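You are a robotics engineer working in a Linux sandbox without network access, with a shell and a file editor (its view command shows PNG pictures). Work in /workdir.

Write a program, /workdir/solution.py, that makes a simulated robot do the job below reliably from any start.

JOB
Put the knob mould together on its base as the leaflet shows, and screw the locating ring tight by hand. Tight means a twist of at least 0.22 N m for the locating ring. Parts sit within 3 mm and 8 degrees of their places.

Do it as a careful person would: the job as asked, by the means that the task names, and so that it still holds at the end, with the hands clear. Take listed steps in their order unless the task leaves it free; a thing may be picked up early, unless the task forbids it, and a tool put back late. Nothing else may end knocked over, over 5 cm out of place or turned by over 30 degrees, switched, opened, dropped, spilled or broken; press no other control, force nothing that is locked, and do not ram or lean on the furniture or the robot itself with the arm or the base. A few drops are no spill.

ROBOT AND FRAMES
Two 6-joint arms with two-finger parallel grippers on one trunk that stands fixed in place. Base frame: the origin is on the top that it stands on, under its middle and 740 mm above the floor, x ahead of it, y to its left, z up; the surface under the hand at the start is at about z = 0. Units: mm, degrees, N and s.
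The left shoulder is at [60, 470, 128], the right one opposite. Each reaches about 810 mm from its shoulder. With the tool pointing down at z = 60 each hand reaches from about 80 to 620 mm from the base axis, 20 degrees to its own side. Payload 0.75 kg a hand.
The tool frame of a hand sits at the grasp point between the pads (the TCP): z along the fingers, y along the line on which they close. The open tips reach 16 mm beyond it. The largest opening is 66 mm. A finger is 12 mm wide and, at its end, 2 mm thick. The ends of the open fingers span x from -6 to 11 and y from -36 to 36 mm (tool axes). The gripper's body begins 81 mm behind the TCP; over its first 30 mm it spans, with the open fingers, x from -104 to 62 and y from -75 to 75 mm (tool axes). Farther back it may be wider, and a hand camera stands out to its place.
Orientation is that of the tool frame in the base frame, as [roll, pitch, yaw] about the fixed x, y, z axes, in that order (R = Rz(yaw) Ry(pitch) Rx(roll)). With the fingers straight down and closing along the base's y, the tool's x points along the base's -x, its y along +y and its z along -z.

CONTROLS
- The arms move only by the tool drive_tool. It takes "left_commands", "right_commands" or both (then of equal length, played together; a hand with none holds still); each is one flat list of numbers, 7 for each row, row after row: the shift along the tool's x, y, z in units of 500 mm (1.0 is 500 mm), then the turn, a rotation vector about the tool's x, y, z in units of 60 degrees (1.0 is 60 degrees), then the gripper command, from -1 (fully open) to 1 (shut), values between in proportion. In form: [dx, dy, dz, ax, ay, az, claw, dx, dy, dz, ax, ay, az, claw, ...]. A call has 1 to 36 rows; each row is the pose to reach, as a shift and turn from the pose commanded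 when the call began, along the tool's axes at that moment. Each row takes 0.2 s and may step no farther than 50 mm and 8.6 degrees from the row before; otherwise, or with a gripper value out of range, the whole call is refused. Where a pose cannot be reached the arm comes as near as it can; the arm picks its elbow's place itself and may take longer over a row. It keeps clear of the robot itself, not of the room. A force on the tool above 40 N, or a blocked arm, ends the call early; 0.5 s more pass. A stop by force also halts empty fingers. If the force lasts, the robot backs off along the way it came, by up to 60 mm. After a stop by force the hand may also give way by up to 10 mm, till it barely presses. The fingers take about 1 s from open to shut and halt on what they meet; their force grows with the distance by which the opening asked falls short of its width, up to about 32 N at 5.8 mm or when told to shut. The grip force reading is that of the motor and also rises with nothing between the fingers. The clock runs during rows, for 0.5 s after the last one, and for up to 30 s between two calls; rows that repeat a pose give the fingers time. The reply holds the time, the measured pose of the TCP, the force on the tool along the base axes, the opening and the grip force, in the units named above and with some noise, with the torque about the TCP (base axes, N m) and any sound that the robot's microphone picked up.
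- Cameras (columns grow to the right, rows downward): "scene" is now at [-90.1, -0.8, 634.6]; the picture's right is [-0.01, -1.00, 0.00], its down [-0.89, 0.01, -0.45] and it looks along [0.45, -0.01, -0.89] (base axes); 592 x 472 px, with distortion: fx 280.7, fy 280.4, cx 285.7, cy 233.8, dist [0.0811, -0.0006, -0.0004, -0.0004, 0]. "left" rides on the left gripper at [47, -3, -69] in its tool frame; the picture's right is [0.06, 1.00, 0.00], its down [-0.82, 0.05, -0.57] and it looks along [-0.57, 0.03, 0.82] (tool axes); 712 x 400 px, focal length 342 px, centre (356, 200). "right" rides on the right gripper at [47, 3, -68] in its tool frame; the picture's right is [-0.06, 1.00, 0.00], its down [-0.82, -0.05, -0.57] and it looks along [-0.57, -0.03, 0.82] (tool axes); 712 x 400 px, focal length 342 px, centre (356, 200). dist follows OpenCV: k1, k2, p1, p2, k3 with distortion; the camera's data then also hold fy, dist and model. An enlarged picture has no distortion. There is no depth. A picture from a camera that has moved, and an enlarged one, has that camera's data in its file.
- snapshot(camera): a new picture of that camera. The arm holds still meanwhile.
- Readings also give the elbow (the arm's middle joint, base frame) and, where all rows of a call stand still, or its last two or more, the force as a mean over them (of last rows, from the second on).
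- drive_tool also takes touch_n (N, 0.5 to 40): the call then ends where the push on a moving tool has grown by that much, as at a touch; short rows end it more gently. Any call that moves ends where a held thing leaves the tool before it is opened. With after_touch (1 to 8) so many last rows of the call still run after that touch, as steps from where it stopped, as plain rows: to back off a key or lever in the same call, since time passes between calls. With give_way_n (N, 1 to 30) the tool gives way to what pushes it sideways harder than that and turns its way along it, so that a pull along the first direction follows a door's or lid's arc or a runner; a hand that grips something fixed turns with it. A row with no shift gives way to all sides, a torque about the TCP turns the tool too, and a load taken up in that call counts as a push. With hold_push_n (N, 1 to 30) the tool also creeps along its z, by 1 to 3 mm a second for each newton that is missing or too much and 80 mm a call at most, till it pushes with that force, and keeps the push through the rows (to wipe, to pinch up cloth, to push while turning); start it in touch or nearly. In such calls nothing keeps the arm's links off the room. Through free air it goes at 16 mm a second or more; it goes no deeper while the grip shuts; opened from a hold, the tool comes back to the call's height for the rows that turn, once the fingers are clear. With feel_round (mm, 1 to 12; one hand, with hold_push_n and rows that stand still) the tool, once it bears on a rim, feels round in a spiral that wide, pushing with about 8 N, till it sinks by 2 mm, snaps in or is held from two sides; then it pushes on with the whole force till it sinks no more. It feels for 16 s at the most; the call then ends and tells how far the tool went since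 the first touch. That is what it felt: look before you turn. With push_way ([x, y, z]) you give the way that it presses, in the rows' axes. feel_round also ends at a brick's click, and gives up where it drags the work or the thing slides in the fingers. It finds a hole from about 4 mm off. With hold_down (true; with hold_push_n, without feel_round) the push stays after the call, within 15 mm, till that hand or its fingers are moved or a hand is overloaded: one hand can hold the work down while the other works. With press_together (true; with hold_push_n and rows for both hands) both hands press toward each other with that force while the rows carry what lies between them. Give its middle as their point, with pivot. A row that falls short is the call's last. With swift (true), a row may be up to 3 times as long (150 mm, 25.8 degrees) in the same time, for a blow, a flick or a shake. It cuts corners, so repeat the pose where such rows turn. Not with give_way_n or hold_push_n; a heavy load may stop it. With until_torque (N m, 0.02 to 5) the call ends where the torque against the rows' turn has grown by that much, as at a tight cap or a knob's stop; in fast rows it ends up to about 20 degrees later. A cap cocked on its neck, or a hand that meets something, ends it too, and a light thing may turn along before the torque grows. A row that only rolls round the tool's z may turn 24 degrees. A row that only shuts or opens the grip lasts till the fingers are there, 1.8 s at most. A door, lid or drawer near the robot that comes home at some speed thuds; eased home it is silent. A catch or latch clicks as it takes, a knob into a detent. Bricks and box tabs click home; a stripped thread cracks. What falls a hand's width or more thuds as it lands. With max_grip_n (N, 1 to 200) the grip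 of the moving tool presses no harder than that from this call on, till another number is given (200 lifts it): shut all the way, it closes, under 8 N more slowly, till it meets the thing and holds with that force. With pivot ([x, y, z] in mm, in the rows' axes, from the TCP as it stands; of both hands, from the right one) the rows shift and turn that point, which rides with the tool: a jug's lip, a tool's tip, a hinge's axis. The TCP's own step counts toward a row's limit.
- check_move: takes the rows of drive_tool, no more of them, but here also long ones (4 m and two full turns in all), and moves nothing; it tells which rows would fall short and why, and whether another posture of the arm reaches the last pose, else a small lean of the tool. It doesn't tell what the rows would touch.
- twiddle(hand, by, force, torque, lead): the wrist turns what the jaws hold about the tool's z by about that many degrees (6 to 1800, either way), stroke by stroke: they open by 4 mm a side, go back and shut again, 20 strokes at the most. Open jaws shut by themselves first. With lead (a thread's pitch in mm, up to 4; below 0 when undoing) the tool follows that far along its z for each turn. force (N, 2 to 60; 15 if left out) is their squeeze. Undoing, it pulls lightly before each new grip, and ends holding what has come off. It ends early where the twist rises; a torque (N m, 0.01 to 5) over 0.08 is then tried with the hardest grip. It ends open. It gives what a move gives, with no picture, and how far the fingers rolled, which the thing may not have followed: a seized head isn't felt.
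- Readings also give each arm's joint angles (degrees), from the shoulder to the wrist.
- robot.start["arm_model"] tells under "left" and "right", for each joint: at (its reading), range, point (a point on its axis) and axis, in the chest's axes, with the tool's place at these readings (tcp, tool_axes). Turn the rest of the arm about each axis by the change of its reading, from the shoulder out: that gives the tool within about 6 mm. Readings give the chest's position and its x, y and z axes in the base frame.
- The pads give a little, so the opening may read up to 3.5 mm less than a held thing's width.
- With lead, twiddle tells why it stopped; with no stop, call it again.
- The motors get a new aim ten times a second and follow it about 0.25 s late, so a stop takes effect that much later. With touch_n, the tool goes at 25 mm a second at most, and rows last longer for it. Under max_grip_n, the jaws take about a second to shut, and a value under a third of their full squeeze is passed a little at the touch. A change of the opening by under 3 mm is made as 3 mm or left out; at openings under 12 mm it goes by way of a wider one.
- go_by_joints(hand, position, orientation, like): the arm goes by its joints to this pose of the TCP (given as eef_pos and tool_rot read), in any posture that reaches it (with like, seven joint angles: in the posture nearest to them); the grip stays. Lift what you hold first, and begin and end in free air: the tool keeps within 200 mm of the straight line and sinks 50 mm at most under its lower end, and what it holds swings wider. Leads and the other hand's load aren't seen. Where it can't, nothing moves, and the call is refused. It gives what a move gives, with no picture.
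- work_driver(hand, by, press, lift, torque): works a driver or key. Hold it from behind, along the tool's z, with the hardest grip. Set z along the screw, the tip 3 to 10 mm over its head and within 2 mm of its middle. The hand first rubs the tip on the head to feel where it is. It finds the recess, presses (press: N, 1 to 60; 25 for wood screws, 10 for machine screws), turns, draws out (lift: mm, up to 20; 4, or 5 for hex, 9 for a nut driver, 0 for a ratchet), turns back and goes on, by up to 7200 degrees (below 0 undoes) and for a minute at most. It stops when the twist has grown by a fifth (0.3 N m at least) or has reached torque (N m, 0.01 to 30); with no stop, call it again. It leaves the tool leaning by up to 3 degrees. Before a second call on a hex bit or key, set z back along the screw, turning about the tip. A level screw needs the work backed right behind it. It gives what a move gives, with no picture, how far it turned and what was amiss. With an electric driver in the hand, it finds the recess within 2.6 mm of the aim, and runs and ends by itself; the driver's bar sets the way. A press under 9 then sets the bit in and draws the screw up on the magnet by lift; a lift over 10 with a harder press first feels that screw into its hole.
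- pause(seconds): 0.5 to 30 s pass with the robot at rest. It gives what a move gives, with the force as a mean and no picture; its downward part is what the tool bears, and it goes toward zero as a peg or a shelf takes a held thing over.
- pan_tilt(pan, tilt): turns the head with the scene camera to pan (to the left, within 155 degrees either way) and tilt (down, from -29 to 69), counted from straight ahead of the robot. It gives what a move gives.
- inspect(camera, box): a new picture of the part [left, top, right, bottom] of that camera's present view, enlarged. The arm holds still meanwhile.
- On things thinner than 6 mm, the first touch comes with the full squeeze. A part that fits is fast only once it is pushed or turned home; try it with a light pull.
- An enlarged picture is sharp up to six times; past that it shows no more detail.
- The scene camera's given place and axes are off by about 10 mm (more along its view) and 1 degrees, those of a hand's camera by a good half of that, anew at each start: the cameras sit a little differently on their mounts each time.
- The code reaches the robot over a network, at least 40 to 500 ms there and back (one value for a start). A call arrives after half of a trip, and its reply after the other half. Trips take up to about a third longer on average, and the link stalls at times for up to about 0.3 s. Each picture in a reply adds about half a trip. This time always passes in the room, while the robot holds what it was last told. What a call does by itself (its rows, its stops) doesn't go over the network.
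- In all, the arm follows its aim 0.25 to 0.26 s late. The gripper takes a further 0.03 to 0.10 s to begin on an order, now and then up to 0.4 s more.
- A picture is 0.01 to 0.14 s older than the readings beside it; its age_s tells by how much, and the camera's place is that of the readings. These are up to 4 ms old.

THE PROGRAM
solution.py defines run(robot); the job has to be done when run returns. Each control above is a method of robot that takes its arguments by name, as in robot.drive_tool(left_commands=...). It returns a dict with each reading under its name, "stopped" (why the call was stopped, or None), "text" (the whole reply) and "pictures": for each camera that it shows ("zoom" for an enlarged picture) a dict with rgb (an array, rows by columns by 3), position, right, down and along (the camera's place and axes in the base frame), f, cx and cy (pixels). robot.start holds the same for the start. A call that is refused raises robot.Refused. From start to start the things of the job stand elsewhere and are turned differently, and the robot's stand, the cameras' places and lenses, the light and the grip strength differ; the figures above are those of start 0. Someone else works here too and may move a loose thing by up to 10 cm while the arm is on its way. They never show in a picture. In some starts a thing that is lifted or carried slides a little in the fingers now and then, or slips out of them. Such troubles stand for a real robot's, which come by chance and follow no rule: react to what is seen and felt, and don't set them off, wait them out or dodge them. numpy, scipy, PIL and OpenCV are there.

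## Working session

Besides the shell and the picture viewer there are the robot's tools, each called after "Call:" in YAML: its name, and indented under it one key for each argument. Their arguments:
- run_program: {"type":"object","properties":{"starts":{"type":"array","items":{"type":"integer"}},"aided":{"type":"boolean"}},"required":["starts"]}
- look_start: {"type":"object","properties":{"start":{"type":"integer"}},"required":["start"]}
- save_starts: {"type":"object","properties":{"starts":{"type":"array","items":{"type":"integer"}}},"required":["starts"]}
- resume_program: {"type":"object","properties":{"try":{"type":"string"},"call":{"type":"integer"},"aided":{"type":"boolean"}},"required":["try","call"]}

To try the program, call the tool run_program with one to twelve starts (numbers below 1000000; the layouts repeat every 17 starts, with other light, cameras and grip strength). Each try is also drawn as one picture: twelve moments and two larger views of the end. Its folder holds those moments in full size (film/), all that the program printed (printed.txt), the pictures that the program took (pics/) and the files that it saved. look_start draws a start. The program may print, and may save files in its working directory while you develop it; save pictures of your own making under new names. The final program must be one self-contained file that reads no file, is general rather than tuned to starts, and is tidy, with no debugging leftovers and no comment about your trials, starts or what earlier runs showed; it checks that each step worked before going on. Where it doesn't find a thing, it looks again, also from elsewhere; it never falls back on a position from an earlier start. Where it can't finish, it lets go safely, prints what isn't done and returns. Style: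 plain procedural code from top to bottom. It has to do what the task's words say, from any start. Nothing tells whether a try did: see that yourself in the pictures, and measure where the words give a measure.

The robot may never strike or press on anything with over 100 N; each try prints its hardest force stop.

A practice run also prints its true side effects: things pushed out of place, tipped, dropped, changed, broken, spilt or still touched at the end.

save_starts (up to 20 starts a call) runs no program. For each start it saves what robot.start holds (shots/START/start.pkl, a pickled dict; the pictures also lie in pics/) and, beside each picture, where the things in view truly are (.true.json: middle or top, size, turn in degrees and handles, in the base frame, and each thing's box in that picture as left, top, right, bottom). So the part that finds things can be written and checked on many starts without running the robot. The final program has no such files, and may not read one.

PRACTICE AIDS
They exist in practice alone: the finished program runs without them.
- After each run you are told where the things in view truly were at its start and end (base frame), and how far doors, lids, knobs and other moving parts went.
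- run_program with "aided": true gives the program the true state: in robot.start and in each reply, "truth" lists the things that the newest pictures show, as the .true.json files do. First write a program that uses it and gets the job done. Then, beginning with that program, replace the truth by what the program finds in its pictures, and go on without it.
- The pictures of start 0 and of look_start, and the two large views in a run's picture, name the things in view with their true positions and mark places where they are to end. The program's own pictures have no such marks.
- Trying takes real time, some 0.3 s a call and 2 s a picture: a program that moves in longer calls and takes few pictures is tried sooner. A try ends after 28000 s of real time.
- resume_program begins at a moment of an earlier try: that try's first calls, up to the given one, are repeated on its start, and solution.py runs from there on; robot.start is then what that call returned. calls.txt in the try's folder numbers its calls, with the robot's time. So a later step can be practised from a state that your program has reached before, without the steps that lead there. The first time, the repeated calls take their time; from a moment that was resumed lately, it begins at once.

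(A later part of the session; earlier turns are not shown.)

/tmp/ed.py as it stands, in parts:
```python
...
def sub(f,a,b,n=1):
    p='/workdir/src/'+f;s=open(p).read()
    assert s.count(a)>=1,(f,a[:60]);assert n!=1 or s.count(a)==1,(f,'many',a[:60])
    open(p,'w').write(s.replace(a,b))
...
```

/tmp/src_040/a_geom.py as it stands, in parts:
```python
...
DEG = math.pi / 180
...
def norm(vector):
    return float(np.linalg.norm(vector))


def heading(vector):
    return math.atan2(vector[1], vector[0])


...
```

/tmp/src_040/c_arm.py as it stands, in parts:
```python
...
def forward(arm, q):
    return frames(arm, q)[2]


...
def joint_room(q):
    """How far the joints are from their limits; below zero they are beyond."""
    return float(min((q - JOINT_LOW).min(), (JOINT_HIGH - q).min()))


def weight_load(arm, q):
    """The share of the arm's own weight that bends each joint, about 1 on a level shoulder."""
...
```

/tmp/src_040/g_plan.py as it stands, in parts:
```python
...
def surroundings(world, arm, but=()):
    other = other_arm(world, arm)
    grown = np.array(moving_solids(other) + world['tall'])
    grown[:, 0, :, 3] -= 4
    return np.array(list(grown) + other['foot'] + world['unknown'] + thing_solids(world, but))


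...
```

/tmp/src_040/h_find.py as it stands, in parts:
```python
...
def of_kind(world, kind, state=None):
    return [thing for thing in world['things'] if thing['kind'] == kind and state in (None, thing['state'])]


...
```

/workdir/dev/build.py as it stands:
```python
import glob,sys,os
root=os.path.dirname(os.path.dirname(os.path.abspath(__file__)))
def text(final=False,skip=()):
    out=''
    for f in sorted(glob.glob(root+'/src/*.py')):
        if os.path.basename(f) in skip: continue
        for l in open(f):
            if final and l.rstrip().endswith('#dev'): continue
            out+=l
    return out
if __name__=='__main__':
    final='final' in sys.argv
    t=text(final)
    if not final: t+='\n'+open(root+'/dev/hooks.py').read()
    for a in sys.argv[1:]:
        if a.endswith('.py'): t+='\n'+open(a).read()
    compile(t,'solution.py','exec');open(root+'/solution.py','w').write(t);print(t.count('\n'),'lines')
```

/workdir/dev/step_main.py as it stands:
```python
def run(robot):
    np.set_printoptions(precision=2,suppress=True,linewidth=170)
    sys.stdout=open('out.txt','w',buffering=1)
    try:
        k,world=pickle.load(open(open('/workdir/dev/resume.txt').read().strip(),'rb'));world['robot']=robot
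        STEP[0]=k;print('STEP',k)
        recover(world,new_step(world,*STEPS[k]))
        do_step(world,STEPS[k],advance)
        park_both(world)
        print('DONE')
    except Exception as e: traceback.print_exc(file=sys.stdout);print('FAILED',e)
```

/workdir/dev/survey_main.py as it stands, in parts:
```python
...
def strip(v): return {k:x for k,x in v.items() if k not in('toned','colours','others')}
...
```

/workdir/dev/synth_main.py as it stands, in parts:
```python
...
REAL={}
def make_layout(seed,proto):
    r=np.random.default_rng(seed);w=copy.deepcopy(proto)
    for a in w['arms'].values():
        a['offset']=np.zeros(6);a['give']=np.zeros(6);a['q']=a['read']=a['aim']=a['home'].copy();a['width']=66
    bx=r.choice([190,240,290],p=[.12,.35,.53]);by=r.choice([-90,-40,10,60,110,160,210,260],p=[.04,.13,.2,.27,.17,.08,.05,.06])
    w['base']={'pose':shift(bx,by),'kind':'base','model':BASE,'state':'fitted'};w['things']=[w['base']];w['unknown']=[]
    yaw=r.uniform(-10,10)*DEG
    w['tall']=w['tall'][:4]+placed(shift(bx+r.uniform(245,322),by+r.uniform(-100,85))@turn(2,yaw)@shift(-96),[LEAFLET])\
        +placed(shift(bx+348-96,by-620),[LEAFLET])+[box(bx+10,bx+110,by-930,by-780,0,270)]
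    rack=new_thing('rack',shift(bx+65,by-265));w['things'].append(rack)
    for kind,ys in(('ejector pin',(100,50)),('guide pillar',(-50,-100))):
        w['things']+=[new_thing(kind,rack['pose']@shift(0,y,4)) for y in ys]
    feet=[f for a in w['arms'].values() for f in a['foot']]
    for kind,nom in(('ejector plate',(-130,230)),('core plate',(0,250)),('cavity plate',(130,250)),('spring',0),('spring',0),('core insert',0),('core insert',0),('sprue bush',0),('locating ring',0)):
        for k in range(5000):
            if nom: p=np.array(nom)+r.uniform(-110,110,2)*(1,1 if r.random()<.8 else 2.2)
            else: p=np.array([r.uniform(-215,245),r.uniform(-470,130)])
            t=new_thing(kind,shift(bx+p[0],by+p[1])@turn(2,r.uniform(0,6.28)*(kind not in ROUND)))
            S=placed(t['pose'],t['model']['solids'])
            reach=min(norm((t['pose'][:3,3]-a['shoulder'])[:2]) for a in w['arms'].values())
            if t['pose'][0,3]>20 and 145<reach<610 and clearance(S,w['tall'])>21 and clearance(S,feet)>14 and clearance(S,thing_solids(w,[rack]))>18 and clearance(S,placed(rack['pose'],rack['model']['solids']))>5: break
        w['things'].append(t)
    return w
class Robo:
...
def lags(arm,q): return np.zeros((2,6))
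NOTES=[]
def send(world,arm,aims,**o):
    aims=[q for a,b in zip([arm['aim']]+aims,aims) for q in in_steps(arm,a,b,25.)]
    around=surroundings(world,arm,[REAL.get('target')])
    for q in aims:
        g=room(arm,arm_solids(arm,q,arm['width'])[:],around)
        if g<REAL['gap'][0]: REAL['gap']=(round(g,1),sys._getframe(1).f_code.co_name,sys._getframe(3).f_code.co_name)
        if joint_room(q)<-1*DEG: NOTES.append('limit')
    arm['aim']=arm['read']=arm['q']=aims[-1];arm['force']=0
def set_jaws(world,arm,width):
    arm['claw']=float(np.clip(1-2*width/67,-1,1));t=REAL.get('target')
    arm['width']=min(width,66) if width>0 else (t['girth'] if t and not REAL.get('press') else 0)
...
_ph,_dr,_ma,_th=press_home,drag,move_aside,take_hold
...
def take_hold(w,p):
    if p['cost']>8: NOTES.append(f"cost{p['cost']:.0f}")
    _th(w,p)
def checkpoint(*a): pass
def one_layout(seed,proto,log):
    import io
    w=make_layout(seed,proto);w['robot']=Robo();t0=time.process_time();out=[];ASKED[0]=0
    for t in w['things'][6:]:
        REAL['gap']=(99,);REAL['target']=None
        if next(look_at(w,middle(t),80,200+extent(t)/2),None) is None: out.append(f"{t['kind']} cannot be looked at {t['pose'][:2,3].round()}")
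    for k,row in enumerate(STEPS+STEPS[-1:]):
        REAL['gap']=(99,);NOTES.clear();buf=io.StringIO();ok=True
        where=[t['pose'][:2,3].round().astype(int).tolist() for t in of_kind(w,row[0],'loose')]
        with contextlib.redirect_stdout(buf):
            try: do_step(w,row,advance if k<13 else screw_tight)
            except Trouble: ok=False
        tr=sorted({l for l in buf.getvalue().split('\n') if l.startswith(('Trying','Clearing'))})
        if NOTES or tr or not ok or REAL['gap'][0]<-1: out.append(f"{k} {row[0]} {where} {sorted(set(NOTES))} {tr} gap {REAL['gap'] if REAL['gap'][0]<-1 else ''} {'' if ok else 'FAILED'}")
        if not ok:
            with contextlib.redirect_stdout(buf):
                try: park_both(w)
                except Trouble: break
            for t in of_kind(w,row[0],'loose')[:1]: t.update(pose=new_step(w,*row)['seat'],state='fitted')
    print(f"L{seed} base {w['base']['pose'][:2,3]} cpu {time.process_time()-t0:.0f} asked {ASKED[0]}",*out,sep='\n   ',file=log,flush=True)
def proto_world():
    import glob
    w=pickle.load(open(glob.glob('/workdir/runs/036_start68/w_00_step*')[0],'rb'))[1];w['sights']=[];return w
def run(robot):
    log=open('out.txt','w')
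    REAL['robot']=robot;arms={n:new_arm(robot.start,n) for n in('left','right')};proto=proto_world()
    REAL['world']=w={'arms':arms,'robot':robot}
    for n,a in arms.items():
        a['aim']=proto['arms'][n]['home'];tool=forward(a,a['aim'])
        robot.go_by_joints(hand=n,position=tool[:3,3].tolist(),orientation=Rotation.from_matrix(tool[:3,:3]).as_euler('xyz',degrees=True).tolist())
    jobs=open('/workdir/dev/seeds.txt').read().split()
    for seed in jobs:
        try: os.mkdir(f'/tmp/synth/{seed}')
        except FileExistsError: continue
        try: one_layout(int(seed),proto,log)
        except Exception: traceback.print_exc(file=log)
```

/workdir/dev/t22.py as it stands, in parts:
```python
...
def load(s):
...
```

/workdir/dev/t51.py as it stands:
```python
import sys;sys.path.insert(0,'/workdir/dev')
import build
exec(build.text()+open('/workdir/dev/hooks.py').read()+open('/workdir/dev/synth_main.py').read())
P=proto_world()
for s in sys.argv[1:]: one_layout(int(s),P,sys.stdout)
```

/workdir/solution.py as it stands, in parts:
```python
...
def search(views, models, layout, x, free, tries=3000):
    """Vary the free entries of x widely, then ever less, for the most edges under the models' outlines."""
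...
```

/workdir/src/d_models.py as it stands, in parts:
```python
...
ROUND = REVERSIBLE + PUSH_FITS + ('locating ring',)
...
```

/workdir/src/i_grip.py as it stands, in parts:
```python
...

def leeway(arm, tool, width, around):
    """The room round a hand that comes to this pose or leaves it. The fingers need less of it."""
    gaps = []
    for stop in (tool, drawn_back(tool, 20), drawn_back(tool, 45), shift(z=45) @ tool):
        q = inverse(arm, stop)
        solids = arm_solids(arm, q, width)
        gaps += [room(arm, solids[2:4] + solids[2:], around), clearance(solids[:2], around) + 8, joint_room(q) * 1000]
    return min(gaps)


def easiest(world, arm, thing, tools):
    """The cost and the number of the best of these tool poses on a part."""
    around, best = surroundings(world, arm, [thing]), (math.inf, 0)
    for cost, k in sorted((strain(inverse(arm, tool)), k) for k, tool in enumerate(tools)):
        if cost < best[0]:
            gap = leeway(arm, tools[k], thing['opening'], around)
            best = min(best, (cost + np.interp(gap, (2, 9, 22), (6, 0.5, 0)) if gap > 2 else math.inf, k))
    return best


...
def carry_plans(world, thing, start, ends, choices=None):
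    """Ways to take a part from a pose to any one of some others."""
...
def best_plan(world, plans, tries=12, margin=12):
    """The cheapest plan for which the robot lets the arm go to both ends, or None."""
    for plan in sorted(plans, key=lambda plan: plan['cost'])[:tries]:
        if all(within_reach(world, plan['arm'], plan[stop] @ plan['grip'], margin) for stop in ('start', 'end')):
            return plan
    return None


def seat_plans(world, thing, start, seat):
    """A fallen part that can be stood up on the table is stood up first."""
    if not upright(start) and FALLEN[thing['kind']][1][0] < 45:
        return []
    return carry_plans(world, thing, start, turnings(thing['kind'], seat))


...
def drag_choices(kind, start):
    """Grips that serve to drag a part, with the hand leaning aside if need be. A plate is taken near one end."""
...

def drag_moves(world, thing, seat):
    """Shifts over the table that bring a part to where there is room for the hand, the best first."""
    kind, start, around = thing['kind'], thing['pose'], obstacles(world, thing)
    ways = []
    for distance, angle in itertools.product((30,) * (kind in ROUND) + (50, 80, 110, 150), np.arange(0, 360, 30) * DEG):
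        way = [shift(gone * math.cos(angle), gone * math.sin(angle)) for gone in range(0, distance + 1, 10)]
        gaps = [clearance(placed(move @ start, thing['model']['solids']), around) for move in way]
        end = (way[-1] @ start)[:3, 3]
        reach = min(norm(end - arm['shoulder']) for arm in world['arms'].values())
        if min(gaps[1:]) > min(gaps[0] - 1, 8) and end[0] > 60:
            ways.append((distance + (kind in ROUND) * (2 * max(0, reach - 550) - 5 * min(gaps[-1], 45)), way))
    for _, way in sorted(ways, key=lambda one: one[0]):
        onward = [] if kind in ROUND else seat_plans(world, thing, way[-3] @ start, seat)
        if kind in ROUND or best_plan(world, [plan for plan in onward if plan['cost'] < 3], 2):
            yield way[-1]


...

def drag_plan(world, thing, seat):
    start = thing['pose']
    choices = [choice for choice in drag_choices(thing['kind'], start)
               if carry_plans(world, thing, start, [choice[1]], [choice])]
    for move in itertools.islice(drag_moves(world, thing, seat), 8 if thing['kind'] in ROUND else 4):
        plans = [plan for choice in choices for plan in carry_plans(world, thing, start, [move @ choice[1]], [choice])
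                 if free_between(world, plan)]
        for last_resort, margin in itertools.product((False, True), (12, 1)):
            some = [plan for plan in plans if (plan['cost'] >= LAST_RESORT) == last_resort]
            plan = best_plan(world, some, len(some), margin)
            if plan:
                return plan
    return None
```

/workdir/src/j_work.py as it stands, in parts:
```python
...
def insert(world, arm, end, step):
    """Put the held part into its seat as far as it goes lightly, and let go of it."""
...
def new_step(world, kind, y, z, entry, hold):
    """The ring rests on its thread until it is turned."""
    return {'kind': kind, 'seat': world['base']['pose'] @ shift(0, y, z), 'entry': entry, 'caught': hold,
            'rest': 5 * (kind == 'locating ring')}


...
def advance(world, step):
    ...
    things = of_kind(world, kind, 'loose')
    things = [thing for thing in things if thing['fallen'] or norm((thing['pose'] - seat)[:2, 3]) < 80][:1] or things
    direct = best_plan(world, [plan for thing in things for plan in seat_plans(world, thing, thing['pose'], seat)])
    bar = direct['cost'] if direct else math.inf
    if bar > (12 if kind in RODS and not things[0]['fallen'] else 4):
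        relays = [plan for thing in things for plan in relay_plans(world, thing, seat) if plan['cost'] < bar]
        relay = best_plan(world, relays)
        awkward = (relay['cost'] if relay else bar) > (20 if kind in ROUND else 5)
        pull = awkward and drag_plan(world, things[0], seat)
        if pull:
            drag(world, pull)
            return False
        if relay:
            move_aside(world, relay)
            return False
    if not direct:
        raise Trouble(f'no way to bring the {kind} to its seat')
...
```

```bash
cd /workdir; cp -r src /tmp/src_041; python - <<'E'
import sys; sys.path.insert(0,'dev')
from ed import *
sub('i_grip.py','''def leeway(arm, tool, width, around):''','''def burden(arm, tool):
    """The cost of holding a plate, half a kilogram, so far out. The shoulder stalls at about 1.2 kg m."""
    moment = weight_load(arm, inverse(arm, tool))[1] + 0.5 * norm((tool[:3, 3] - arm['shoulder'])[:2]) / 1000
    return (max(0, moment - 1.11) / 0.05) ** 2


def leeway(arm, tool, width, around):''')
sub('i_grip.py','''    around, best = surroundings(world, arm, [thing]), (math.inf, 0)
    for cost, k in sorted((strain(inverse(arm, tool)), k) for k, tool in enumerate(tools)):
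''','''    around, best = surroundings(world, arm, [thing]), (math.inf, 0)
    costs = [strain(inverse(arm, tool)) + (0 if thing['kind'] in ROUND else burden(arm, tool)) for tool in tools]
    for cost, k in sorted(zip(costs, range(len(tools)))):
''')
s=open('dev/synth_main.py').read()
s=s.replace("""        if joint_room(q)<-1*DEG: NOTES.append('limit')
""","""        if joint_room(q)<-1*DEG: NOTES.append('limit')
        if arm['held'] and arm['held']['kind'] not in ROUND:
            REAL['load']=max(REAL.get('load',0),weight_load(arm,q)[1]+0.5*norm((forward(arm,q)[:3,3]-arm['shoulder'])[:2])/1000)
""")
s=s.replace("""        tr=sorted(""","""        if REAL.get('load',0)>1.16: NOTES.append(f"load{REAL['load']:.2f}")
        if os.environ.get('PLATES') and 'plate' in row[0]: NOTES.append(' '.join(l[l.find('plate')+6:l.find('[')]+'p%d'%round(p) for l,p in zip([l for l in buf.getvalue().split('\\n') if l.startswith('PLAN')],PITCH)))
        REAL['load']=0;PITCH.clear()
        tr=sorted(""")
s=s.replace("    _th(w,p)\n","    PITCH.append(math.asin(p['grip'][0,2])/DEG*np.sign(p['grip'][0,0]+1e-9));_th(w,p)\n").replace("NOTES=[]\n","NOTES=[];PITCH=[]\n")
s=s.replace("    w['base']={'pose'","    if os.environ.get('BASE'): bx,by=map(int,os.environ['BASE'].split(','))\n    w['base']={'pose'")
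s=s.replace("        REAL['gap']=(99,);NOTES.clear();buf","        if os.environ.get('PLATES') and 'plate' not in row[0]:\n            for t in of_kind(w,row[0],'loose')[:1]: t.update(pose=new_step(w,*row)['seat'],state='fitted')\n            continue\n        REAL['gap']=(99,);NOTES.clear();buf")
open('dev/synth_main.py','w').write(s)
E
(for b in 290,-40 290,-90; do PLATES=1 BASE=$b python dev/t51.py 1 2 3 4; done > /tmp/a.txt 2>&1 &); for b in 240,-90 340,-40; do PLATES=1 BASE=$b python dev/t51.py 1 2 3 4; done > /tmp/b.txt 2>&1; sleep 10; cat /tmp/a.txt /tmp/b.txt | sed 's/ \[\] gap//; s/ plate//' | cut -c1-200
```

```text
L1 base [290. -40.] cpu 1 asked 0
   0 ejector [[143, 262]] ['left 2.4 p0']  
   7 core [[353, 167]] ['left 1.7 p0']  
   10 cavity [[469, 219]] ['left 1.1 p0']  
L2 base [290. -40.] cpu 2 asked 0
   0 ejector [[210, 121]] ['left 2.3 p0']  
   7 core [[327, 193]] ['left 2.1 p0']  
   10 cavity [[457, 405]] ['left 1.3 p0']  
L3 base [290. -40.] cpu 2 asked 0
   0 ejector [[145, 185]] ['left 2.3 p0']  
   7 core [[309, 325]] ['left 2.1 p0']  
   10 cavity [[453, 253]] ['left 1.5 p0']  
L4 base [290. -40.] cpu 2 asked 0
   0 ejector [[133, 256]] ['left 2.4 p0']  
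   7 core [[300, 298]] ['left 2.2 p0']  
   10 cavity [[484, 317]] ['left 1.5 p0']  
L1 base [290. -90.] cpu 17 asked 0
   0 ejector [[143, 212]] ['left 1.4 p0 right 0.8 p0', 'relay']  
   7 core [[353, 117]] ['drag', 'left 7.7 p0 left 0.5 p0 left 2.1 p0 right 1.5 p0', 'relay']  
   10 cavity [[469, 169]] ['left 5.3 p0 left 1.9 p0 right 1.1 p0', 'load1.17', 'relay']  
L2 base [290. -90.] cpu 10 asked 0
   0 ejector [[210, 71]] ['left 1.8 p0 right 0.8 p0', 'relay']  
   7 core [[327, 143]] ['left 5.1 p0 right 4.2 p0 right 0.4 p0', 'load1.20', 'relay']  
   10 cavity [[457, 355]] ['left 2.7 p0 right 2.0 p0', 'relay']  
L3 base [290. -90.] cpu 9 asked 0
   0 ejector [[145, 135]] ['left 1.7 p0 right 0.8 p0', 'relay']  
   7 core [[309, 275]] ['left 5.1 p0 right 3.5 p0 right 0.5 p0', 'relay']  
   10 cavity [[453, 203]] ['left 2.7 p0 right 2.0 p0', 'relay']  
L4 base [290. -90.] cpu 6 asked 0
   0 ejector [[133, 206]] ['left 1.6 p0 right 0.8 p0', 'relay']  
   7 core [[300, 248]] ['left 2.4 p0 right 1.5 p0', 'relay']  
   10 cavity [[484, 267]] ['left 1.9 p0 right 1.1 p0', 'load1.17', 'relay']  
L1 base [240. -90.] cpu 6 asked 0
   0 ejector [[93, 212]] ['left 1.9 p0 right 1.3 p0', 'load1.17', 'relay']  
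   7 core [[303, 117]] ['left 5.2 p0']  
   10 cavity [[419, 169]] ['left 2.6 p0']  
L2 base [240. -90.] cpu 13 asked 0
   0 ejector [[160, 71]] ['left 2.2 p0 right 1.3 p0', 'load1.17', 'relay']  
   7 core [[277, 143]] ['drag', 'left 5.9 p0 left 0.5 p0 right 1.4 p0', 'relay']  
   10 cavity [[407, 355]] ['left 2.8 p0']  
L3 base [240. -90.] cpu 7 asked 0
   0 ejector [[95, 135]] ['left 2.2 p0 right 1.2 p0', 'relay']  
   7 core [[259, 275]] ['left 5.5 p0']  
   10 cavity [[403, 203]] ['left 2.9 p0']  
L4 base [240. -90.] cpu 8 asked 0
   0 ejector [[83, 206]] ['left 2.1 p0 right 1.3 p0', 'load1.17', 'relay']  
   7 core [[250, 248]] ['left 5.4 p0']  
   10 cavity [[434, 267]] ['left 2.9 p0']  
L1 base [340. -40.] cpu 4 asked 0
   0 ejector [[193, 262]] ['left 1.4 p0 right 0.8 p0', 'relay']  
   7 core [[403, 167]] ['left 0.9 p0 right 0.4 p0', 'relay']  
   10 cavity [[519, 219]] ['left 2.3 p0']  
L2 base [340. -40.] cpu 5 asked 0
   0 ejector [[260, 121]] ['left 1.7 p0 right 0.8 p0', 'relay']  
   7 core [[377, 193]] ['left 2.9 p0 right 0.4 p0', 'relay']  
   10 cavity [[507, 405]] ['left 2.7 p0', 'load1.16']  
L3 base [340. -40.] cpu 5 asked 0
   0 ejector [[195, 185]] ['left 2.5 p0 right 1.2 p0', 'relay']  
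   7 core [[359, 325]] ['left 4.4 p0 right 3.7 p0', 'load1.19', 'relay']  
   10 cavity [[503, 253]] ['left 2.8 p0']  
L4 base [340. -40.] cpu 5 asked 0
   0 ejector [[183, 256]] ['left 1.7 p0 right 0.8 p0', 'relay']  
   7 core [[350, 298]] ['left 1.3 p0 right 0.4 p0', 'relay']  
   10 cavity [[534, 317]] ['left 2.8 p0', 'load1.16']  
```

```bash
cd /workdir; python - <<'E'
import sys; sys.path.insert(0,'dev')
from ed import *
sub('i_grip.py',"def drag_moves(world, thing, seat):","def drag_moves(world, thing):")
sub('i_grip.py',"""        onward = [] if kind in ROUND else seat_plans(world, thing, way[-3] @ start, seat)
        if kind in ROUND or best_plan(world, [plan for plan in onward if plan['cost'] < 3], 2):
""","""        lifts = [] if kind in ROUND else carry_plans(world, thing, way[-3] @ start, [way[-3] @ start])
        if kind in ROUND or best_plan(world, [plan for plan in lifts if plan['cost'] < 2.5], 2):
""")
sub('i_grip.py',"def drag_plan(world, thing, seat):","def drag_plan(world, thing):")
sub('i_grip.py',"drag_moves(world, thing, seat), 8","drag_moves(world, thing), 8")
sub('j_work.py',"drag_plan(world, things[0], seat)","drag_plan(world, things[0])")
s=open('dev/synth_main.py').read()
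s=s.replace("PITCH.append(math.asin(p['grip'][0,2])/DEG*np.sign(p['grip'][0,0]+1e-9))","PITCH.append(math.acos(-p['grip'][2,2])/DEG*np.sign(-p['grip'][2,0]-1e-9))")
s=s.replace("    log=open('out.txt','w')\n","    log=open('out.txt','w')\n    if os.path.exists('/workdir/dev/plates_only'): os.environ['PLATES']='1'\n")
open('dev/synth_main.py','w').write(s)
E
PLATES=1 BASE=290,-40 python dev/t51.py 1 2 | sed 's/ \[\] gap//; s/ plate//' | cut -c1-200; PLATES=1 BASE=240,60 python dev/t51.py 1 2 | sed 's/ \[\] gap//; s/ plate//' | cut -c1-200; sed -n '/^def advance/,/^def recover/p' src/j_work.py | grep -n "awkward" 
```

```text
L1 base [290. -40.] cpu 2 asked 0
   0 ejector [[143, 262]] ['left 2.4 p20']  
   7 core [[353, 167]] ['left 1.7 p20']  
   10 cavity [[469, 219]] ['left 1.1 p20']  
L2 base [290. -40.] cpu 2 asked 0
   0 ejector [[210, 121]] ['left 2.3 p20']  
   7 core [[327, 193]] ['left 2.1 p20']  
   10 cavity [[457, 405]] ['left 1.3 p20']  
L1 base [240.  60.] cpu 2 asked 0
   0 ejector [[173, 247]] ['left 0.8 p10']  
   7 core [[289, 319]] ['left 0.4 p10']  
   10 cavity [[431, 365]] ['left 0.8 p10']  
L2 base [240.  60.] cpu 2 asked 0
   0 ejector [[160, 221]] ['left 1.1 p10']  
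   7 core [[277, 293]] ['left 0.6 p10']  
   10 cavity [[407, 505]] ['left 0.6 p10']  
19:        awkward = (relay['cost'] if relay else bar) > (20 if kind in ROUND else 5)
20:        pull = awkward and drag_plan(world, things[0])
```

```bash
cd /workdir; python - <<'E'
import sys; sys.path.insert(0,'dev')
from ed import *
sub('i_grip.py',"""        lifts = [] if kind in ROUND else carry_plans(world, thing, way[-3] @ start, [way[-3] @ start])
        if kind in ROUND or best_plan(world, [plan for plan in lifts if plan['cost'] < 2.5], 2):
""","""        if kind in ROUND or easy_to_take(world, thing, way[-3] @ start):
""")
sub('i_grip.py',"def drag_moves(world, thing):","""def easy_to_take(world, thing, place):
    return best_plan(world, [plan for plan in carry_plans(world, thing, place, [place]) if plan['cost'] < 2.5], 2)


def drag_moves(world, thing):""")
sub('j_work.py',"""        awkward = (relay['cost'] if relay else bar) > (20 if kind in ROUND else 5)
""","""        cost = relay['cost'] if relay else bar
        awkward = cost > 20 or cost > 5 and kind not in ROUND and not easy_to_take(world, things[0], things[0]['pose'])
""")
E
python dev/lint.py | head -2; touch dev/plates_only; python -c "print(*range(420))" > dev/seeds.txt; rm -rf /tmp/synth; mkdir -p /tmp/synth; python dev/build.py dev/synth_main.py
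```

```text
unused top ['run']
2336 lines; >120: 0 >130: 0 max 120
2530 lines
```

Call:
run_program:
  starts: [0,1]

```text
start 0: the program ran to its end; ended at 1812 s after 4869 calls; force stops 0; side effects: none; picture: runs/042_start0/film.png
truly, at the start (base frame, mm): ejector plate middle [193.0, 216.0, 7.0], turned 9.0 degrees; core plate middle [106.0, 329.0, 9.0], turned -161.0 degrees; cavity plate middle [382.0, 236.0, 14.0], turned -90.0 degrees; ejector pin middle [305.0, -155.0, 34.0], turned -90.0 degrees; guide pillar middle [305.0, -305.0, 37.0], turned -90.0 degrees; return spring middle [385.0, -171.0, 10.0], turned 83.0 degrees; core insert middle [233.0, 149.0, 10.0], turned -77.0 degrees; ejector pin middle [305.0, -205.0, 34.0], turned -90.0 degrees; guide pillar middle [305.0, -355.0, 37.0], turned -90.0 degrees; return spring middle [245.0, -460.0, 10.0], turned -128.0 degrees; core insert middle [323.0, -69.0, 10.0], turned -75.0 degrees; sprue bush middle [138.0, -226.0, 18.0], turned -146.0 degrees; locating ring middle [384.0, -82.0, 10.0], turned -32.0 degrees; mould base middle [240.0, 10.0, 24.0], turned -90.0 degrees; mould leaflet middle [553.0, -38.0, 133.0], turned -98.0 degrees
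truly, at the end (base frame, mm): ejector plate middle [193.0, 216.0, 7.0], turned 9.0 degrees; core plate middle [106.0, 329.0, 9.0], turned -161.0 degrees; cavity plate middle [382.0, 236.0, 14.0], turned -90.0 degrees; ejector pin middle [305.0, -155.0, 34.0], turned -90.0 degrees; guide pillar middle [305.0, -305.0, 37.0], turned -90.0 degrees; return spring middle [385.0, -171.0, 10.0], turned 83.0 degrees; core insert middle [233.0, 149.0, 10.0], turned -77.0 degrees; ejector pin middle [305.0, -205.0, 34.0], turned -90.0 degrees; guide pillar middle [305.0, -355.0, 37.0], turned -90.0 degrees; return spring middle [245.0, -460.0, 10.0], turned -128.0 degrees; core insert middle [323.0, -69.0, 10.0], turned -75.0 degrees; sprue bush middle [138.0, -226.0, 18.0], turned -146.0 degrees; locating ring middle [384.0, -82.0, 10.0], turned -32.0 degrees; red test plug middle [222.0, 636.0, 6.0], turned 0.0 degrees; brown test plug middle [270.0, 636.0, 6.0], turned 0.0 degrees; blue test plug middle [174.0, 636.0, 6.0], turned 0.0 degrees

start 1: the program ran to its end; ended at 1474 s after 5492 calls; force stops 0; side effects: none; picture: runs/042_start1/film.png
truly, at the start (base frame, mm): core plate middle [304.0, 333.0, 9.0], turned -87.0 degrees; cavity plate middle [408.0, 360.0, 14.0], turned -88.0 degrees; ejector pin middle [355.0, -55.0, 34.0], turned -90.0 degrees; guide pillar middle [355.0, -205.0, 37.0], turned -90.0 degrees; core insert middle [477.0, -143.0, 10.0], turned 118.0 degrees; ejector pin middle [355.0, -105.0, 34.0], turned -90.0 degrees; guide pillar middle [355.0, -255.0, 37.0], turned -90.0 degrees; return spring middle [296.0, -63.0, 10.0], turned 111.0 degrees; core insert middle [414.0, -351.0, 10.0], turned 152.0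 degrees; sprue bush middle [375.0, 220.0, 18.0], turned 151.0 degrees; mould base middle [290.0, 110.0, 24.0], turned -90.0 degrees; mould leaflet middle [605.0, 179.0, 133.0], turned -93.0 degrees
truly, at the end (base frame, mm): core plate middle [304.0, 333.0, 9.0], turned -87.0 degrees; cavity plate middle [408.0, 360.0, 14.0], turned -88.0 degrees; ejector pin middle [355.0, -55.0, 34.0], turned -90.0 degrees; guide pillar middle [355.0, -205.0, 37.0], turned -90.0 degrees; core insert middle [477.0, -143.0, 10.0], turned 118.0 degrees; ejector pin middle [355.0, -105.0, 34.0], turned -90.0 degrees; guide pillar middle [355.0, -255.0, 37.0], turned -90.0 degrees; core insert middle [414.0, -351.0, 10.0], turned 152.0 degrees; sprue bush middle [375.0, 220.0, 18.0], turned 151.0 degrees; locating ring middle [121.0, -171.0, 10.0], turned -155.0 degrees; mould base middle [290.0, 110.0, 24.0], turned -90.0 degrees; wide nozzle middle [350.0, -780.0, 251.0], turned -90.0 degrees
```

```bash
cd /workdir; cp /tmp/final_037.py solution.py; cat runs/042_start*/out.txt > /tmp/o.txt; python - <<'E'
import re,collections
T=open('/tmp/o.txt').read().split('\nL')
print(len(T))
c=collections.Counter();bad=[]
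for t in T:
    h,*ls=t.strip().split('\n')
    base=re.search(r'base \[(.*?)\]',h)[1].split()
    for l in ls:
        if 'looked at' in l: c['nolook']+=1;continue
        n=len(re.findall(r'(left|right) [\d.]+ p',l));c['moves',n]+=1
        m=re.search(r'load([\d.]+)',l)
        if m: c['load',m[1]]+=1
        if 'FAILED' in l or n>3 or (m and float(m[1])>1.2) or 'Trying' in l or 'Traceback' in l: bad.append(h[:26]+l[2:230])
print(sorted(c.items(),key=str));print(*bad,sep='\n')
E
grep -c Traceback /tmp/o.txt
```

```text
420
[(('load', '1.16'), 2), (('load', '1.17'), 6), (('load', '1.20'), 4), (('load', '1.26'), 1), (('moves', 0), 1), (('moves', 1), 1181), (('moves', 2), 74), (('moves', 3), 4)]
58 base [240. 160.] cpu 45 0 ejector plate [[204, 398]] [''] ['Trying again: no way to bring the ejector plate to its seat.'] gap  FAILED
225 base [290.  60.] cpu 5 10 cavity plate [[508, 347]] ['cost53', 'drag', 'left 52.6 p-12 left 0.6 p10', 'load1.26'] [] gap
0
```

```bash
cd /workdir; grep -h -A6 "^L58 " runs/039_start*/out.txt | cut -c1-170 | head -8; grep -h -A4 "^L225 " runs/039_start*/out.txt | cut -c1-170| head -5; grep -B3 "load1.20" /tmp/o.txt | grep "^L\|load1.20" | cut -c1-170; PLATES=1 python dev/t51.py 58 | cut -c1-200; cat > dev/t58.py <<'E'
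import sys;sys.path.insert(0,'/workdir/dev')
import build
exec(build.text()+open('/workdir/dev/hooks.py').read()+open('/workdir/dev/synth_main.py').read())
w=make_layout(int(sys.argv[1]),proto_world());w['robot']=Robo()
for t in w['things']: print(t['kind'],t['pose'][:2,3].round(),round(heading(t['pose'][:,0])/DEG),end='; ')
t=of_kind(w,sys.argv[2])[0];print()
print('choices',[(round(c[0],1)) for c in drag_choices(t['kind'],t['pose']) if carry_plans(w,t,t['pose'],[c[1]],[c])])
print('moves',[m[:2,3].round() for m in itertools.islice(drag_moves(w,t),8)])
E
python dev/t58.py 58 'ejector plate'
```

```text
L58 base [240. 160.] cpu 32 asked 134
   0 ejector plate [[204, 398]] ['drag'] [] gap (-1.4, 'steer', 'let_go') 
   4 spring [[427, -27]] ['relay'] [] gap  
L47 base [290. 110.] cpu 13 asked 65
   10 cavity plate [[520, 458]] ['drag'] [] gap (-1.5, 'settle', 'take_hold') 
L127 base [190.  10.] cpu 31 asked 62
   11 sprue bush [[94, 20]] ['cost31', 'drag'] [] gap  
L225 base [290.  60.] cpu 15 asked 64
   10 cavity plate [[508, 347]] ['cost37', 'drag'] [] gap  
L240 base [290. -90.] cpu 11 asked 60
L241 base [240.  10.] cpu 11 asked 61
L243 base [290. 160.] cpu 9 asked 60
L163 base [290. -90.] cpu 5 asked 32
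   7 core plate [[375, 251]] ['left 5.2 p10 right 4.3 p20', 'load1.20', 'relay'] [] gap  
L240 base [290. -90.] cpu 7 asked 34
   7 core plate [[333, 153]] ['left 5.0 p10 right 4.2 p20 right 0.4 p10', 'load1.20', 'relay'] [] gap  
L72 base [290. -90.] cpu 7 asked 34
   7 core plate [[390, 250]] ['left 5.8 p0 right 4.2 p20 right 0.4 p10', 'load1.20', 'relay'] [] gap  
L156 base [240. -90.] cpu 4 asked 24
   0 ejector plate [[166, 235]] ['left 4.9 p10 right 4.1 p20', 'load1.20', 'relay'] [] gap  
L58 base [240. 160.] cpu 1 asked 0
   0 ejector plate [[204, 398]] ['left 1.5 p10'] [] gap  
   7 core plate [[325, 399]] ['left 0.6 p10'] [] gap  
   10 cavity plate [[355, 616]] ['left 0.7 p10'] [] gap  
base [240. 160.] 0; rack [ 305. -105.] 0; ejector pin [305.  -5.] 0; ejector pin [305. -55.] 0; guide pillar [ 305. -155.] 0; guide pillar [ 305. -205.] 0; ejector plate [204. 398.] -18; core plate [325. 399.] -170; cavity plate [355. 616.] -90; spring [124.   5.] 0; spring [427. -27.] 0; core insert [370. 207.] 0; core insert [125. 267.] 0; sprue bush [ 413. -267.] 0; locating ring [ 128. -111.] 0; 
choices [1.0, 0.8, 0.8, 0.5, 0.5, 0.2, 0.2, 0.5, 0.5, 0.8, 1.4, 1.1, 1.1, 0.8, 0.8, 0.6, 0.6, 0.8, 0.8, 1.1, 1.4, 1.4, 1.1, 1.1, 31.6, 31.3, 31.3, 31.1, 31.1, 30.8, 30.8, 31.1, 31.3, 31.6, 1.0, 1.0, 0.8, 0.8, 0.5, 0.5, 0.2, 0.2, 0.5, 0.5, 0.8, 0.8, 1.4, 1.4, 1.1, 1.1, 0.8, 0.8, 0.6, 0.6, 0.8, 0.8, 1.1, 1.1, 1.4, 1.1, 0.6, 0.8, 31.6, 31.6, 31.3, 31.3, 31.1, 31.1, 30.8, 30.8, 31.1, 31.1, 31.3, 31.3, 31.6, 31.3, 31.1, 1.1, 1.1, 0.9, 0.9, 0.6, 0.6, 0.4, 0.4, 0.6, 0.6, 0.9, 0.9, 1.5, 1.2, 1.2, 1.0, 1.0, 0.7, 0.7, 1.0, 1.0, 1.2, 1.5, 1.5, 1.2, 31.7, 31.4, 31.4, 31.2, 31.2, 30.9, 30.9, 31.2, 31.2, 31.4, 31.7, 1.1, 1.1, 0.9, 0.9, 0.6, 0.6, 0.4, 0.4, 0.6, 0.6, 0.9, 0.9, 1.5, 1.5, 1.2, 1.2, 1.0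, 1.0, 0.7, 0.7, 1.0, 1.0, 1.2, 1.5, 1.2, 1.0, 0.7, 1.0, 31.7, 31.4, 31.4, 31.2, 31.2, 30.9, 30.9, 31.2, 31.2, 31.4, 31.7, 31.4, 31.2, 31.2, 31.2, 30.9, 30.9, 30.7, 30.7, 30.4, 30.4, 30.7, 30.7, 30.9, 30.9, 31.5, 31.5, 31.3, 31.3, 31.0, 31.0, 30.8, 30.8, 31.0, 31.0, 31.3, 31.5, 31.3, 31.7, 31.5, 31.5, 31.2, 31.2, 31.0, 31.0, 31.2, 31.2, 31.5, 31.7, 31.2, 31.2, 30.9, 30.9, 30.7, 30.7, 30.4, 30.4, 30.7, 30.7, 30.9, 30.9, 31.5, 31.3, 31.3, 31.0, 31.0, 30.8, 30.8, 31.0, 31.0, 31.3, 31.5, 31.3, 31.0, 30.8, 31.0, 31.7, 31.5, 31.5, 31.2, 31.2, 31.0, 31.0, 31.2, 31.2, 31.5, 31.7, 31.5]
moves [array([25., 43.]), array([-25., -43.]), array([ -0., -50.]), array([ 25., -43.]), array([40., 69.]), array([-40., -69.])]
```

```bash
cd /workdir; python - <<'E'
import sys; sys.path.insert(0,'dev')
from ed import *
sub('i_grip.py',"drag_moves(world, thing), 8 if thing['kind'] in ROUND else 4)","drag_moves(world, thing), 8)")
E
echo "58 222 78 84 47" > dev/seeds.txt; rm -rf /tmp/synth; mkdir -p /tmp/synth; python dev/build.py dev/synth_main.py
```

```text
2530 lines
```

Call:
run_program:
  starts: [1]

```text
start 1: the program ran to its end; ended at 184 s after 759 calls; force stops 0; side effects: none; picture: runs/043_start1/film.png
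truly, at the start (base frame, mm): core plate middle [304.0, 333.0, 9.0], turned -87.0 degrees; cavity plate middle [408.0, 360.0, 14.0], turned -88.0 degrees; ejector pin middle [355.0, -55.0, 34.0], turned -90.0 degrees; guide pillar middle [355.0, -205.0, 37.0], turned -90.0 degrees; core insert middle [477.0, -143.0, 10.0], turned 118.0 degrees; ejector pin middle [355.0, -105.0, 34.0], turned -90.0 degrees; guide pillar middle [355.0, -255.0, 37.0], turned -90.0 degrees; return spring middle [296.0, -63.0, 10.0], turned 111.0 degrees; core insert middle [414.0, -351.0, 10.0], turned 152.0 degrees; sprue bush middle [375.0, 220.0, 18.0], turned 151.0 degrees; mould base middle [290.0, 110.0, 24.0], turned -90.0 degrees; mould leaflet middle [605.0, 179.0, 133.0], turned -93.0 degrees
truly, at the end (base frame, mm): core plate middle [304.0, 333.0, 9.0], turned -87.0 degrees; cavity plate middle [408.0, 360.0, 14.0], turned -88.0 degrees; ejector pin middle [355.0, -55.0, 34.0], turned -90.0 degrees; guide pillar middle [355.0, -205.0, 37.0], turned -90.0 degrees; core insert middle [477.0, -143.0, 10.0], turned 118.0 degrees; ejector pin middle [355.0, -105.0, 34.0], turned -90.0 degrees; guide pillar middle [355.0, -255.0, 37.0], turned -90.0 degrees; core insert middle [414.0, -351.0, 10.0], turned 152.0 degrees; sprue bush middle [375.0, 220.0, 18.0], turned 151.0 degrees; locating ring middle [121.0, -171.0, 10.0], turned -155.0 degrees; mould base middle [290.0, 110.0, 24.0], turned -90.0 degrees; wide nozzle middle [350.0, -780.0, 251.0], turned -90.0 degrees
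```

```bash
cd /workdir; cp /tmp/final_037.py solution.py; cut -c1-180 runs/043_start1/out.txt
```

```text
L58 base [240. 160.] cpu 35 asked 435
   0 ejector plate [[204, 398]] [''] ['Trying again: no way to bring the ejector plate to its seat.'] gap  FAILED
   7 core plate [[325, 399]] ['left 0.6 p10'] [] gap  
   10 cavity plate [[355, 616]] ['left 0.7 p10'] [] gap  
L222 base [240. 110.] cpu 5 asked 137
   0 ejector plate [[220, 436]] ['cost42', 'drag', 'left 41.5 p27 left 3.3 p20'] [] gap (-4.7, 'steer', 'let_go') 
   7 core plate [[346, 413]] ['left 0.7 p10'] [] gap  
   10 cavity plate [[375, 197]] ['left 1.0 p10'] [] gap  
L78 base [240. 210.] cpu 6 asked 141
   0 ejector plate [[210, 547]] ['left 4.6 p-30'] [] gap  
   7 core plate [[164, 366]] ['drag', 'left 1.4 p-21 left 0.6 p10'] [] gap  
   10 cavity plate [[350, 553]] ['left 1.0 p10'] [] gap  
L84 base [290. 210.] cpu 4 asked 22
   0 ejector plate [[234, 407]] ['left 1.2 p0'] [] gap  
   7 core plate [[267, 545]] ['left 0.7 p10'] [] gap  
   10 cavity plate [[516, 416]] ['drag', 'left 1.7 p26 left 0.7 p10'] [] gap  
L47 base [290. 110.] cpu 4 asked 22
   0 ejector plate [[121, 195]] ['left 0.8 p10'] [] gap  
   7 core plate [[337, 448]] ['left 0.5 p10'] [] gap  
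   10 cavity plate [[520, 458]] ['drag', 'left 4.5 p26 left 1.0 p10'] [] gap (-1.5, 'settle', 'take_hold') 
```

```bash
cd /workdir; python - <<'E'
import sys; sys.path.insert(0,'dev')
from ed import *
sub('i_grip.py',"if plan['cost'] < 2.5], 2)","if plan['cost'] < 3], 4)")
s=open('dev/synth_main.py').read()
if '_dm=' not in s:
    s=s.replace("def checkpoint(*a): pass","""_dm=drag_moves
def drag_moves(w,t):
    for m in _dm(w,t):
        if os.path.exists('/workdir/dev/show_moves'): NOTES.append('m%d,%d'%tuple(m[:2,3]))
        yield m
def checkpoint(*a): pass""")
    open('dev/synth_main.py','w').write(s)
E
touch dev/show_moves; echo "58 222 78" > dev/seeds.txt; rm -rf /tmp/synth; mkdir -p /tmp/synth; python dev/build.py dev/synth_main.py
```

```text
2535 lines
```

Call:
run_program:
  starts: [1]

```text
start 1: the program ran to its end; ended at 109 s after 464 calls; force stops 0; side effects: none; picture: runs/044_start1/film.png
truly, at the start (base frame, mm): core plate middle [304.0, 333.0, 9.0], turned -87.0 degrees; cavity plate middle [408.0, 360.0, 14.0], turned -88.0 degrees; ejector pin middle [355.0, -55.0, 34.0], turned -90.0 degrees; guide pillar middle [355.0, -205.0, 37.0], turned -90.0 degrees; core insert middle [477.0, -143.0, 10.0], turned 118.0 degrees; ejector pin middle [355.0, -105.0, 34.0], turned -90.0 degrees; guide pillar middle [355.0, -255.0, 37.0], turned -90.0 degrees; return spring middle [296.0, -63.0, 10.0], turned 111.0 degrees; core insert middle [414.0, -351.0, 10.0], turned 152.0 degrees; sprue bush middle [375.0, 220.0, 18.0], turned 151.0 degrees; mould base middle [290.0, 110.0, 24.0], turned -90.0 degrees; mould leaflet middle [605.0, 179.0, 133.0], turned -93.0 degrees
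truly, at the end (base frame, mm): core plate middle [304.0, 333.0, 9.0], turned -87.0 degrees; cavity plate middle [408.0, 360.0, 14.0], turned -88.0 degrees; ejector pin middle [355.0, -55.0, 34.0], turned -90.0 degrees; guide pillar middle [355.0, -205.0, 37.0], turned -90.0 degrees; core insert middle [477.0, -143.0, 10.0], turned 118.0 degrees; ejector pin middle [355.0, -105.0, 34.0], turned -90.0 degrees; guide pillar middle [355.0, -255.0, 37.0], turned -90.0 degrees; core insert middle [414.0, -351.0, 10.0], turned 152.0 degrees; sprue bush middle [375.0, 220.0, 18.0], turned 151.0 degrees; locating ring middle [121.0, -171.0, 10.0], turned -155.0 degrees; mould base middle [290.0, 110.0, 24.0], turned -90.0 degrees; wide nozzle middle [350.0, -780.0, 251.0], turned -90.0 degrees
```

```bash
cd /workdir; cp /tmp/final_037.py solution.py; cut -c1-260 runs/044_start1/out.txt
```

```text
L58 base [240. 160.] cpu 15 asked 249
   0 ejector plate [[204, 398]] ['drag', 'left 5.3 p-21 left 5.7 p-21 left 1.6 p-9 left 1.5 p10', 'm-24,43', 'm0,-80', 'm43,-25'] [] gap (-1.4, 'settle', 'take_hold') 
   7 core plate [[325, 399]] ['left 0.6 p10'] [] gap  
   10 cavity plate [[355, 616]] ['left 0.7 p10'] [] gap  
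L222 base [240. 110.] cpu 7 asked 137
   0 ejector plate [[220, 436]] ['cost42', 'drag', 'left 41.5 p27 left 3.3 p20', 'm50,0'] [] gap (-4.7, 'steer', 'let_go') 
   7 core plate [[346, 413]] ['left 0.7 p10'] [] gap  
   10 cavity plate [[375, 197]] ['left 1.0 p10'] [] gap  
L78 base [240. 210.] cpu 7 asked 76
   0 ejector plate [[210, 547]] ['left 4.6 p-30'] [] gap  
   7 core plate [[164, 366]] ['drag', 'left 2.0 p-21 left 0.7 p0', 'm-40,-69'] [] gap  
   10 cavity plate [[350, 553]] ['left 1.0 p10'] [] gap  
```

```bash
cd /workdir; rm dev/show_moves; python - <<'E'
import sys; sys.path.insert(0,'dev')
from ed import *
sub('i_grip.py',"if kind in ROUND or easy_to_take(world, thing, way[-3] @ start):","if kind in ROUND or all(easy_to_take(world, thing, move @ start) for move in (way[-1], way[-3])):")
E
python dev/lint.py | head -2; cat dev/resume.txt; python dev/build.py dev/step_main.py
```

```text
unused top ['run']
2336 lines; >120: 0 >130: 0 max 120
/workdir/runs/040_start117/w_00_trouble_278.pkl
2410 lines
```

Call:
resume_program:
  try: "040_start117"
  call: 203

```text
start 117: the program ran to its end; ended at 609 s after 205 calls; force stops 0; side effects: none; picture: runs/045_start117/film.png
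truly, at the start (base frame, mm): core plate middle [289.0, 330.0, 9.0], turned -68.0 degrees; cavity plate middle [479.0, 406.0, 14.0], turned 177.0 degrees; ejector pin middle [305.0, -55.0, 34.0], turned -90.0 degrees; guide pillar middle [305.0, -205.0, 37.0], turned -90.0 degrees; return spring middle [257.0, -283.0, 10.0], turned 172.0 degrees; core insert middle [341.0, 130.0, 10.0], turned 145.0 degrees; ejector pin middle [305.0, -105.0, 34.0], turned -90.0 degrees; guide pillar middle [305.0, -255.0, 37.0], turned -90.0 degrees; mould base middle [240.0, 110.0, 24.0], turned -90.0 degrees; mould leaflet middle [531.0, 136.0, 133.0], turned -100.0 degrees
truly, at the end (base frame, mm): ejector plate middle [240.0, 110.0, 21.0], turned -90.0 degrees; core plate middle [289.0, 330.0, 9.0], turned -68.0 degrees; cavity plate middle [479.0, 406.0, 14.0], turned 177.0 degrees; ejector pin middle [305.0, -55.0, 34.0], turned -90.0 degrees; guide pillar middle [305.0, -205.0, 37.0], turned -90.0 degrees; return spring middle [257.0, -283.0, 10.0], turned 172.0 degrees; core insert middle [341.0, 130.0, 10.0], turned 145.0 degrees; ejector pin middle [305.0, -105.0, 34.0], turned -90.0 degrees; guide pillar middle [305.0, -255.0, 37.0], turned -90.0 degrees; core insert middle [191.0, -290.0, 10.0], turned -55.0 degrees; sprue bush middle [204.0, -214.0, 18.0], turned 67.0 degrees; locating ring middle [226.0, -41.0, 10.0], turned 104.0 degrees; mould base middle [240.0, 110.0, 24.0], turned -90.0 degrees; wide nozzle middle [300.0, -780.0, 251.0], turned -90.0 degrees; mould leaflet middle [531.0, 136.0, 133.0], turned -100.0 degrees; hot end leaflet middle [588.0, -510.0, 133.0], turned -90.0 degrees
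```

```bash
cd /workdir; cp /tmp/final_037.py solution.py; grep -v "^  fit\|dumped\|checkpoint" runs/045_start117/out.txt | cut -c1-170 | head -50
```

```text
STEP 0
  FALLEN ejector plate 0.24 [0.25] [179. 118.  15.] 24 136
  FALLEN ejector plate 0.76 [0.99] [123. 168.   5.] 180 43
PLAN ejector plate left 9.6 [123. 168.  14.] [165. 316.  47.] [ -97.  -79.  134.   68.   32. -116.] [-95. -71. 128.  35.  80.  23.]
  feel 3 [ 0.1 -0.1 -3.6] 5
  feel 6 [ 0.4 -0.3 -6.8] 5
  grip [0.99, 0.99, 0.99] [-0.  -0.8 -0.3  0.1  0.1 -0.1]
  grip [0.99, 0.99, 0.99, 0.46, 0.4, 0.4, 0.56] [-0.  -0.1  0.  -0.   0.  -0. ]
  lower -7 [-0.7  0.7  0.5 -0.7 -0.2 -0.4] 27
PLAN ejector plate left 5.0 [166. 315.  47.] [170. 320.   0.] [-10. -75. 132. -40.  78. 155.] [-83. -75. 131.  29.  63.  27.]
  feel 3 [ 0.3 -0.  -3.1] 5
  feel 6 [ 0.2  0.9 -6.5] 4
  grip [0.99, 0.99, 0.99, 0.49, 0.52, 0.5, 0.56] [-0.   0.5 -0.  -0.1 -0.   0.2]
  grip [0.99, 0.99, 0.99] [ 0.   0.   0.  -0.   0.1  0. ]
  lower -3 [ 0.8  1.   2.1  0.1 -0.2  0. ] 31
NOT ALLOWED [-43. -98. 143. -14.  45.  97.] left hand would fall short: row 29, 30, 31, 32, 33, 34, 35, 36 (row 29: the arm would meet the robot's body; short by 3.0 mm a
NOT ALLOWED [-55. -97. 142.  -0.  45.  75.] left hand would fall short: row 34, 35, 36 (row 34: the arm would meet the robot's body; short by 4.0 mm and 0.0 degrees; no c
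PLAN ejector plate left 1.4 [169. 320.   0.] [237. 109.  14.] [ -73.  -87.  136.   21.   54. -137.] [-59. -69. 109. -18.  35.  45.]
  grip [0.89, 0.89, 0.89] [ 0.   0.5 -0.1  0.2 -0.   0.3]
  miss [-1.07  0.18  8.49  0.06  0.25 -0.28] in hand [ 6.1 -0.  19.8] [-19.5   0.1]
  miss [-0.91  0.58 -1.17  0.07  0.21  0.38] in hand [ 6.1  0.  19.8] [-19.5   0. ]
  miss [ 0.18 -0.43 -0.71 -0.25 -0.21  0.22] in hand [ 6.1  0.  19.8] [-19.5   0. ]
  duck [-0.5  1.   0.  -6.1  0.1  0. ] -7
  duck [-0.4  1.3 -4.4 -0.4 -0.1  0. ] -6
  duck [-0.6  1.1 -7.3  0.1  0.1  0.1] -4
  miss [-0.66  0.49 -0.21 -0.01  0.22  0.14] in hand [ 6.1  0.  19.8] [-19.5   0. ]
  miss [ 0.16  0.36 -0.24 -0.12 -0.3  -0.38] in hand [ 6.2 -0.  19.8] [-19.6   0.3]
  lower -5 [ 0.2  0.1  0.2 -0.1 -0.2  0.1] 15
  SEAT ejector plate [ 0.35  0.57 -0.17 -0.06 -0.1   0.11] [0.92, 0.92, 0.9, 0.46, 0.47, 0.47, 0.15, 0.26] 218.0
DONE
```

```bash
cd /workdir; cp -r src /tmp/src_045; echo /workdir/runs/040_start119/w_07_trouble_1746.pkl > dev/resume.txt; python dev/build.py dev/step_main.py
```

```text
2410 lines
```

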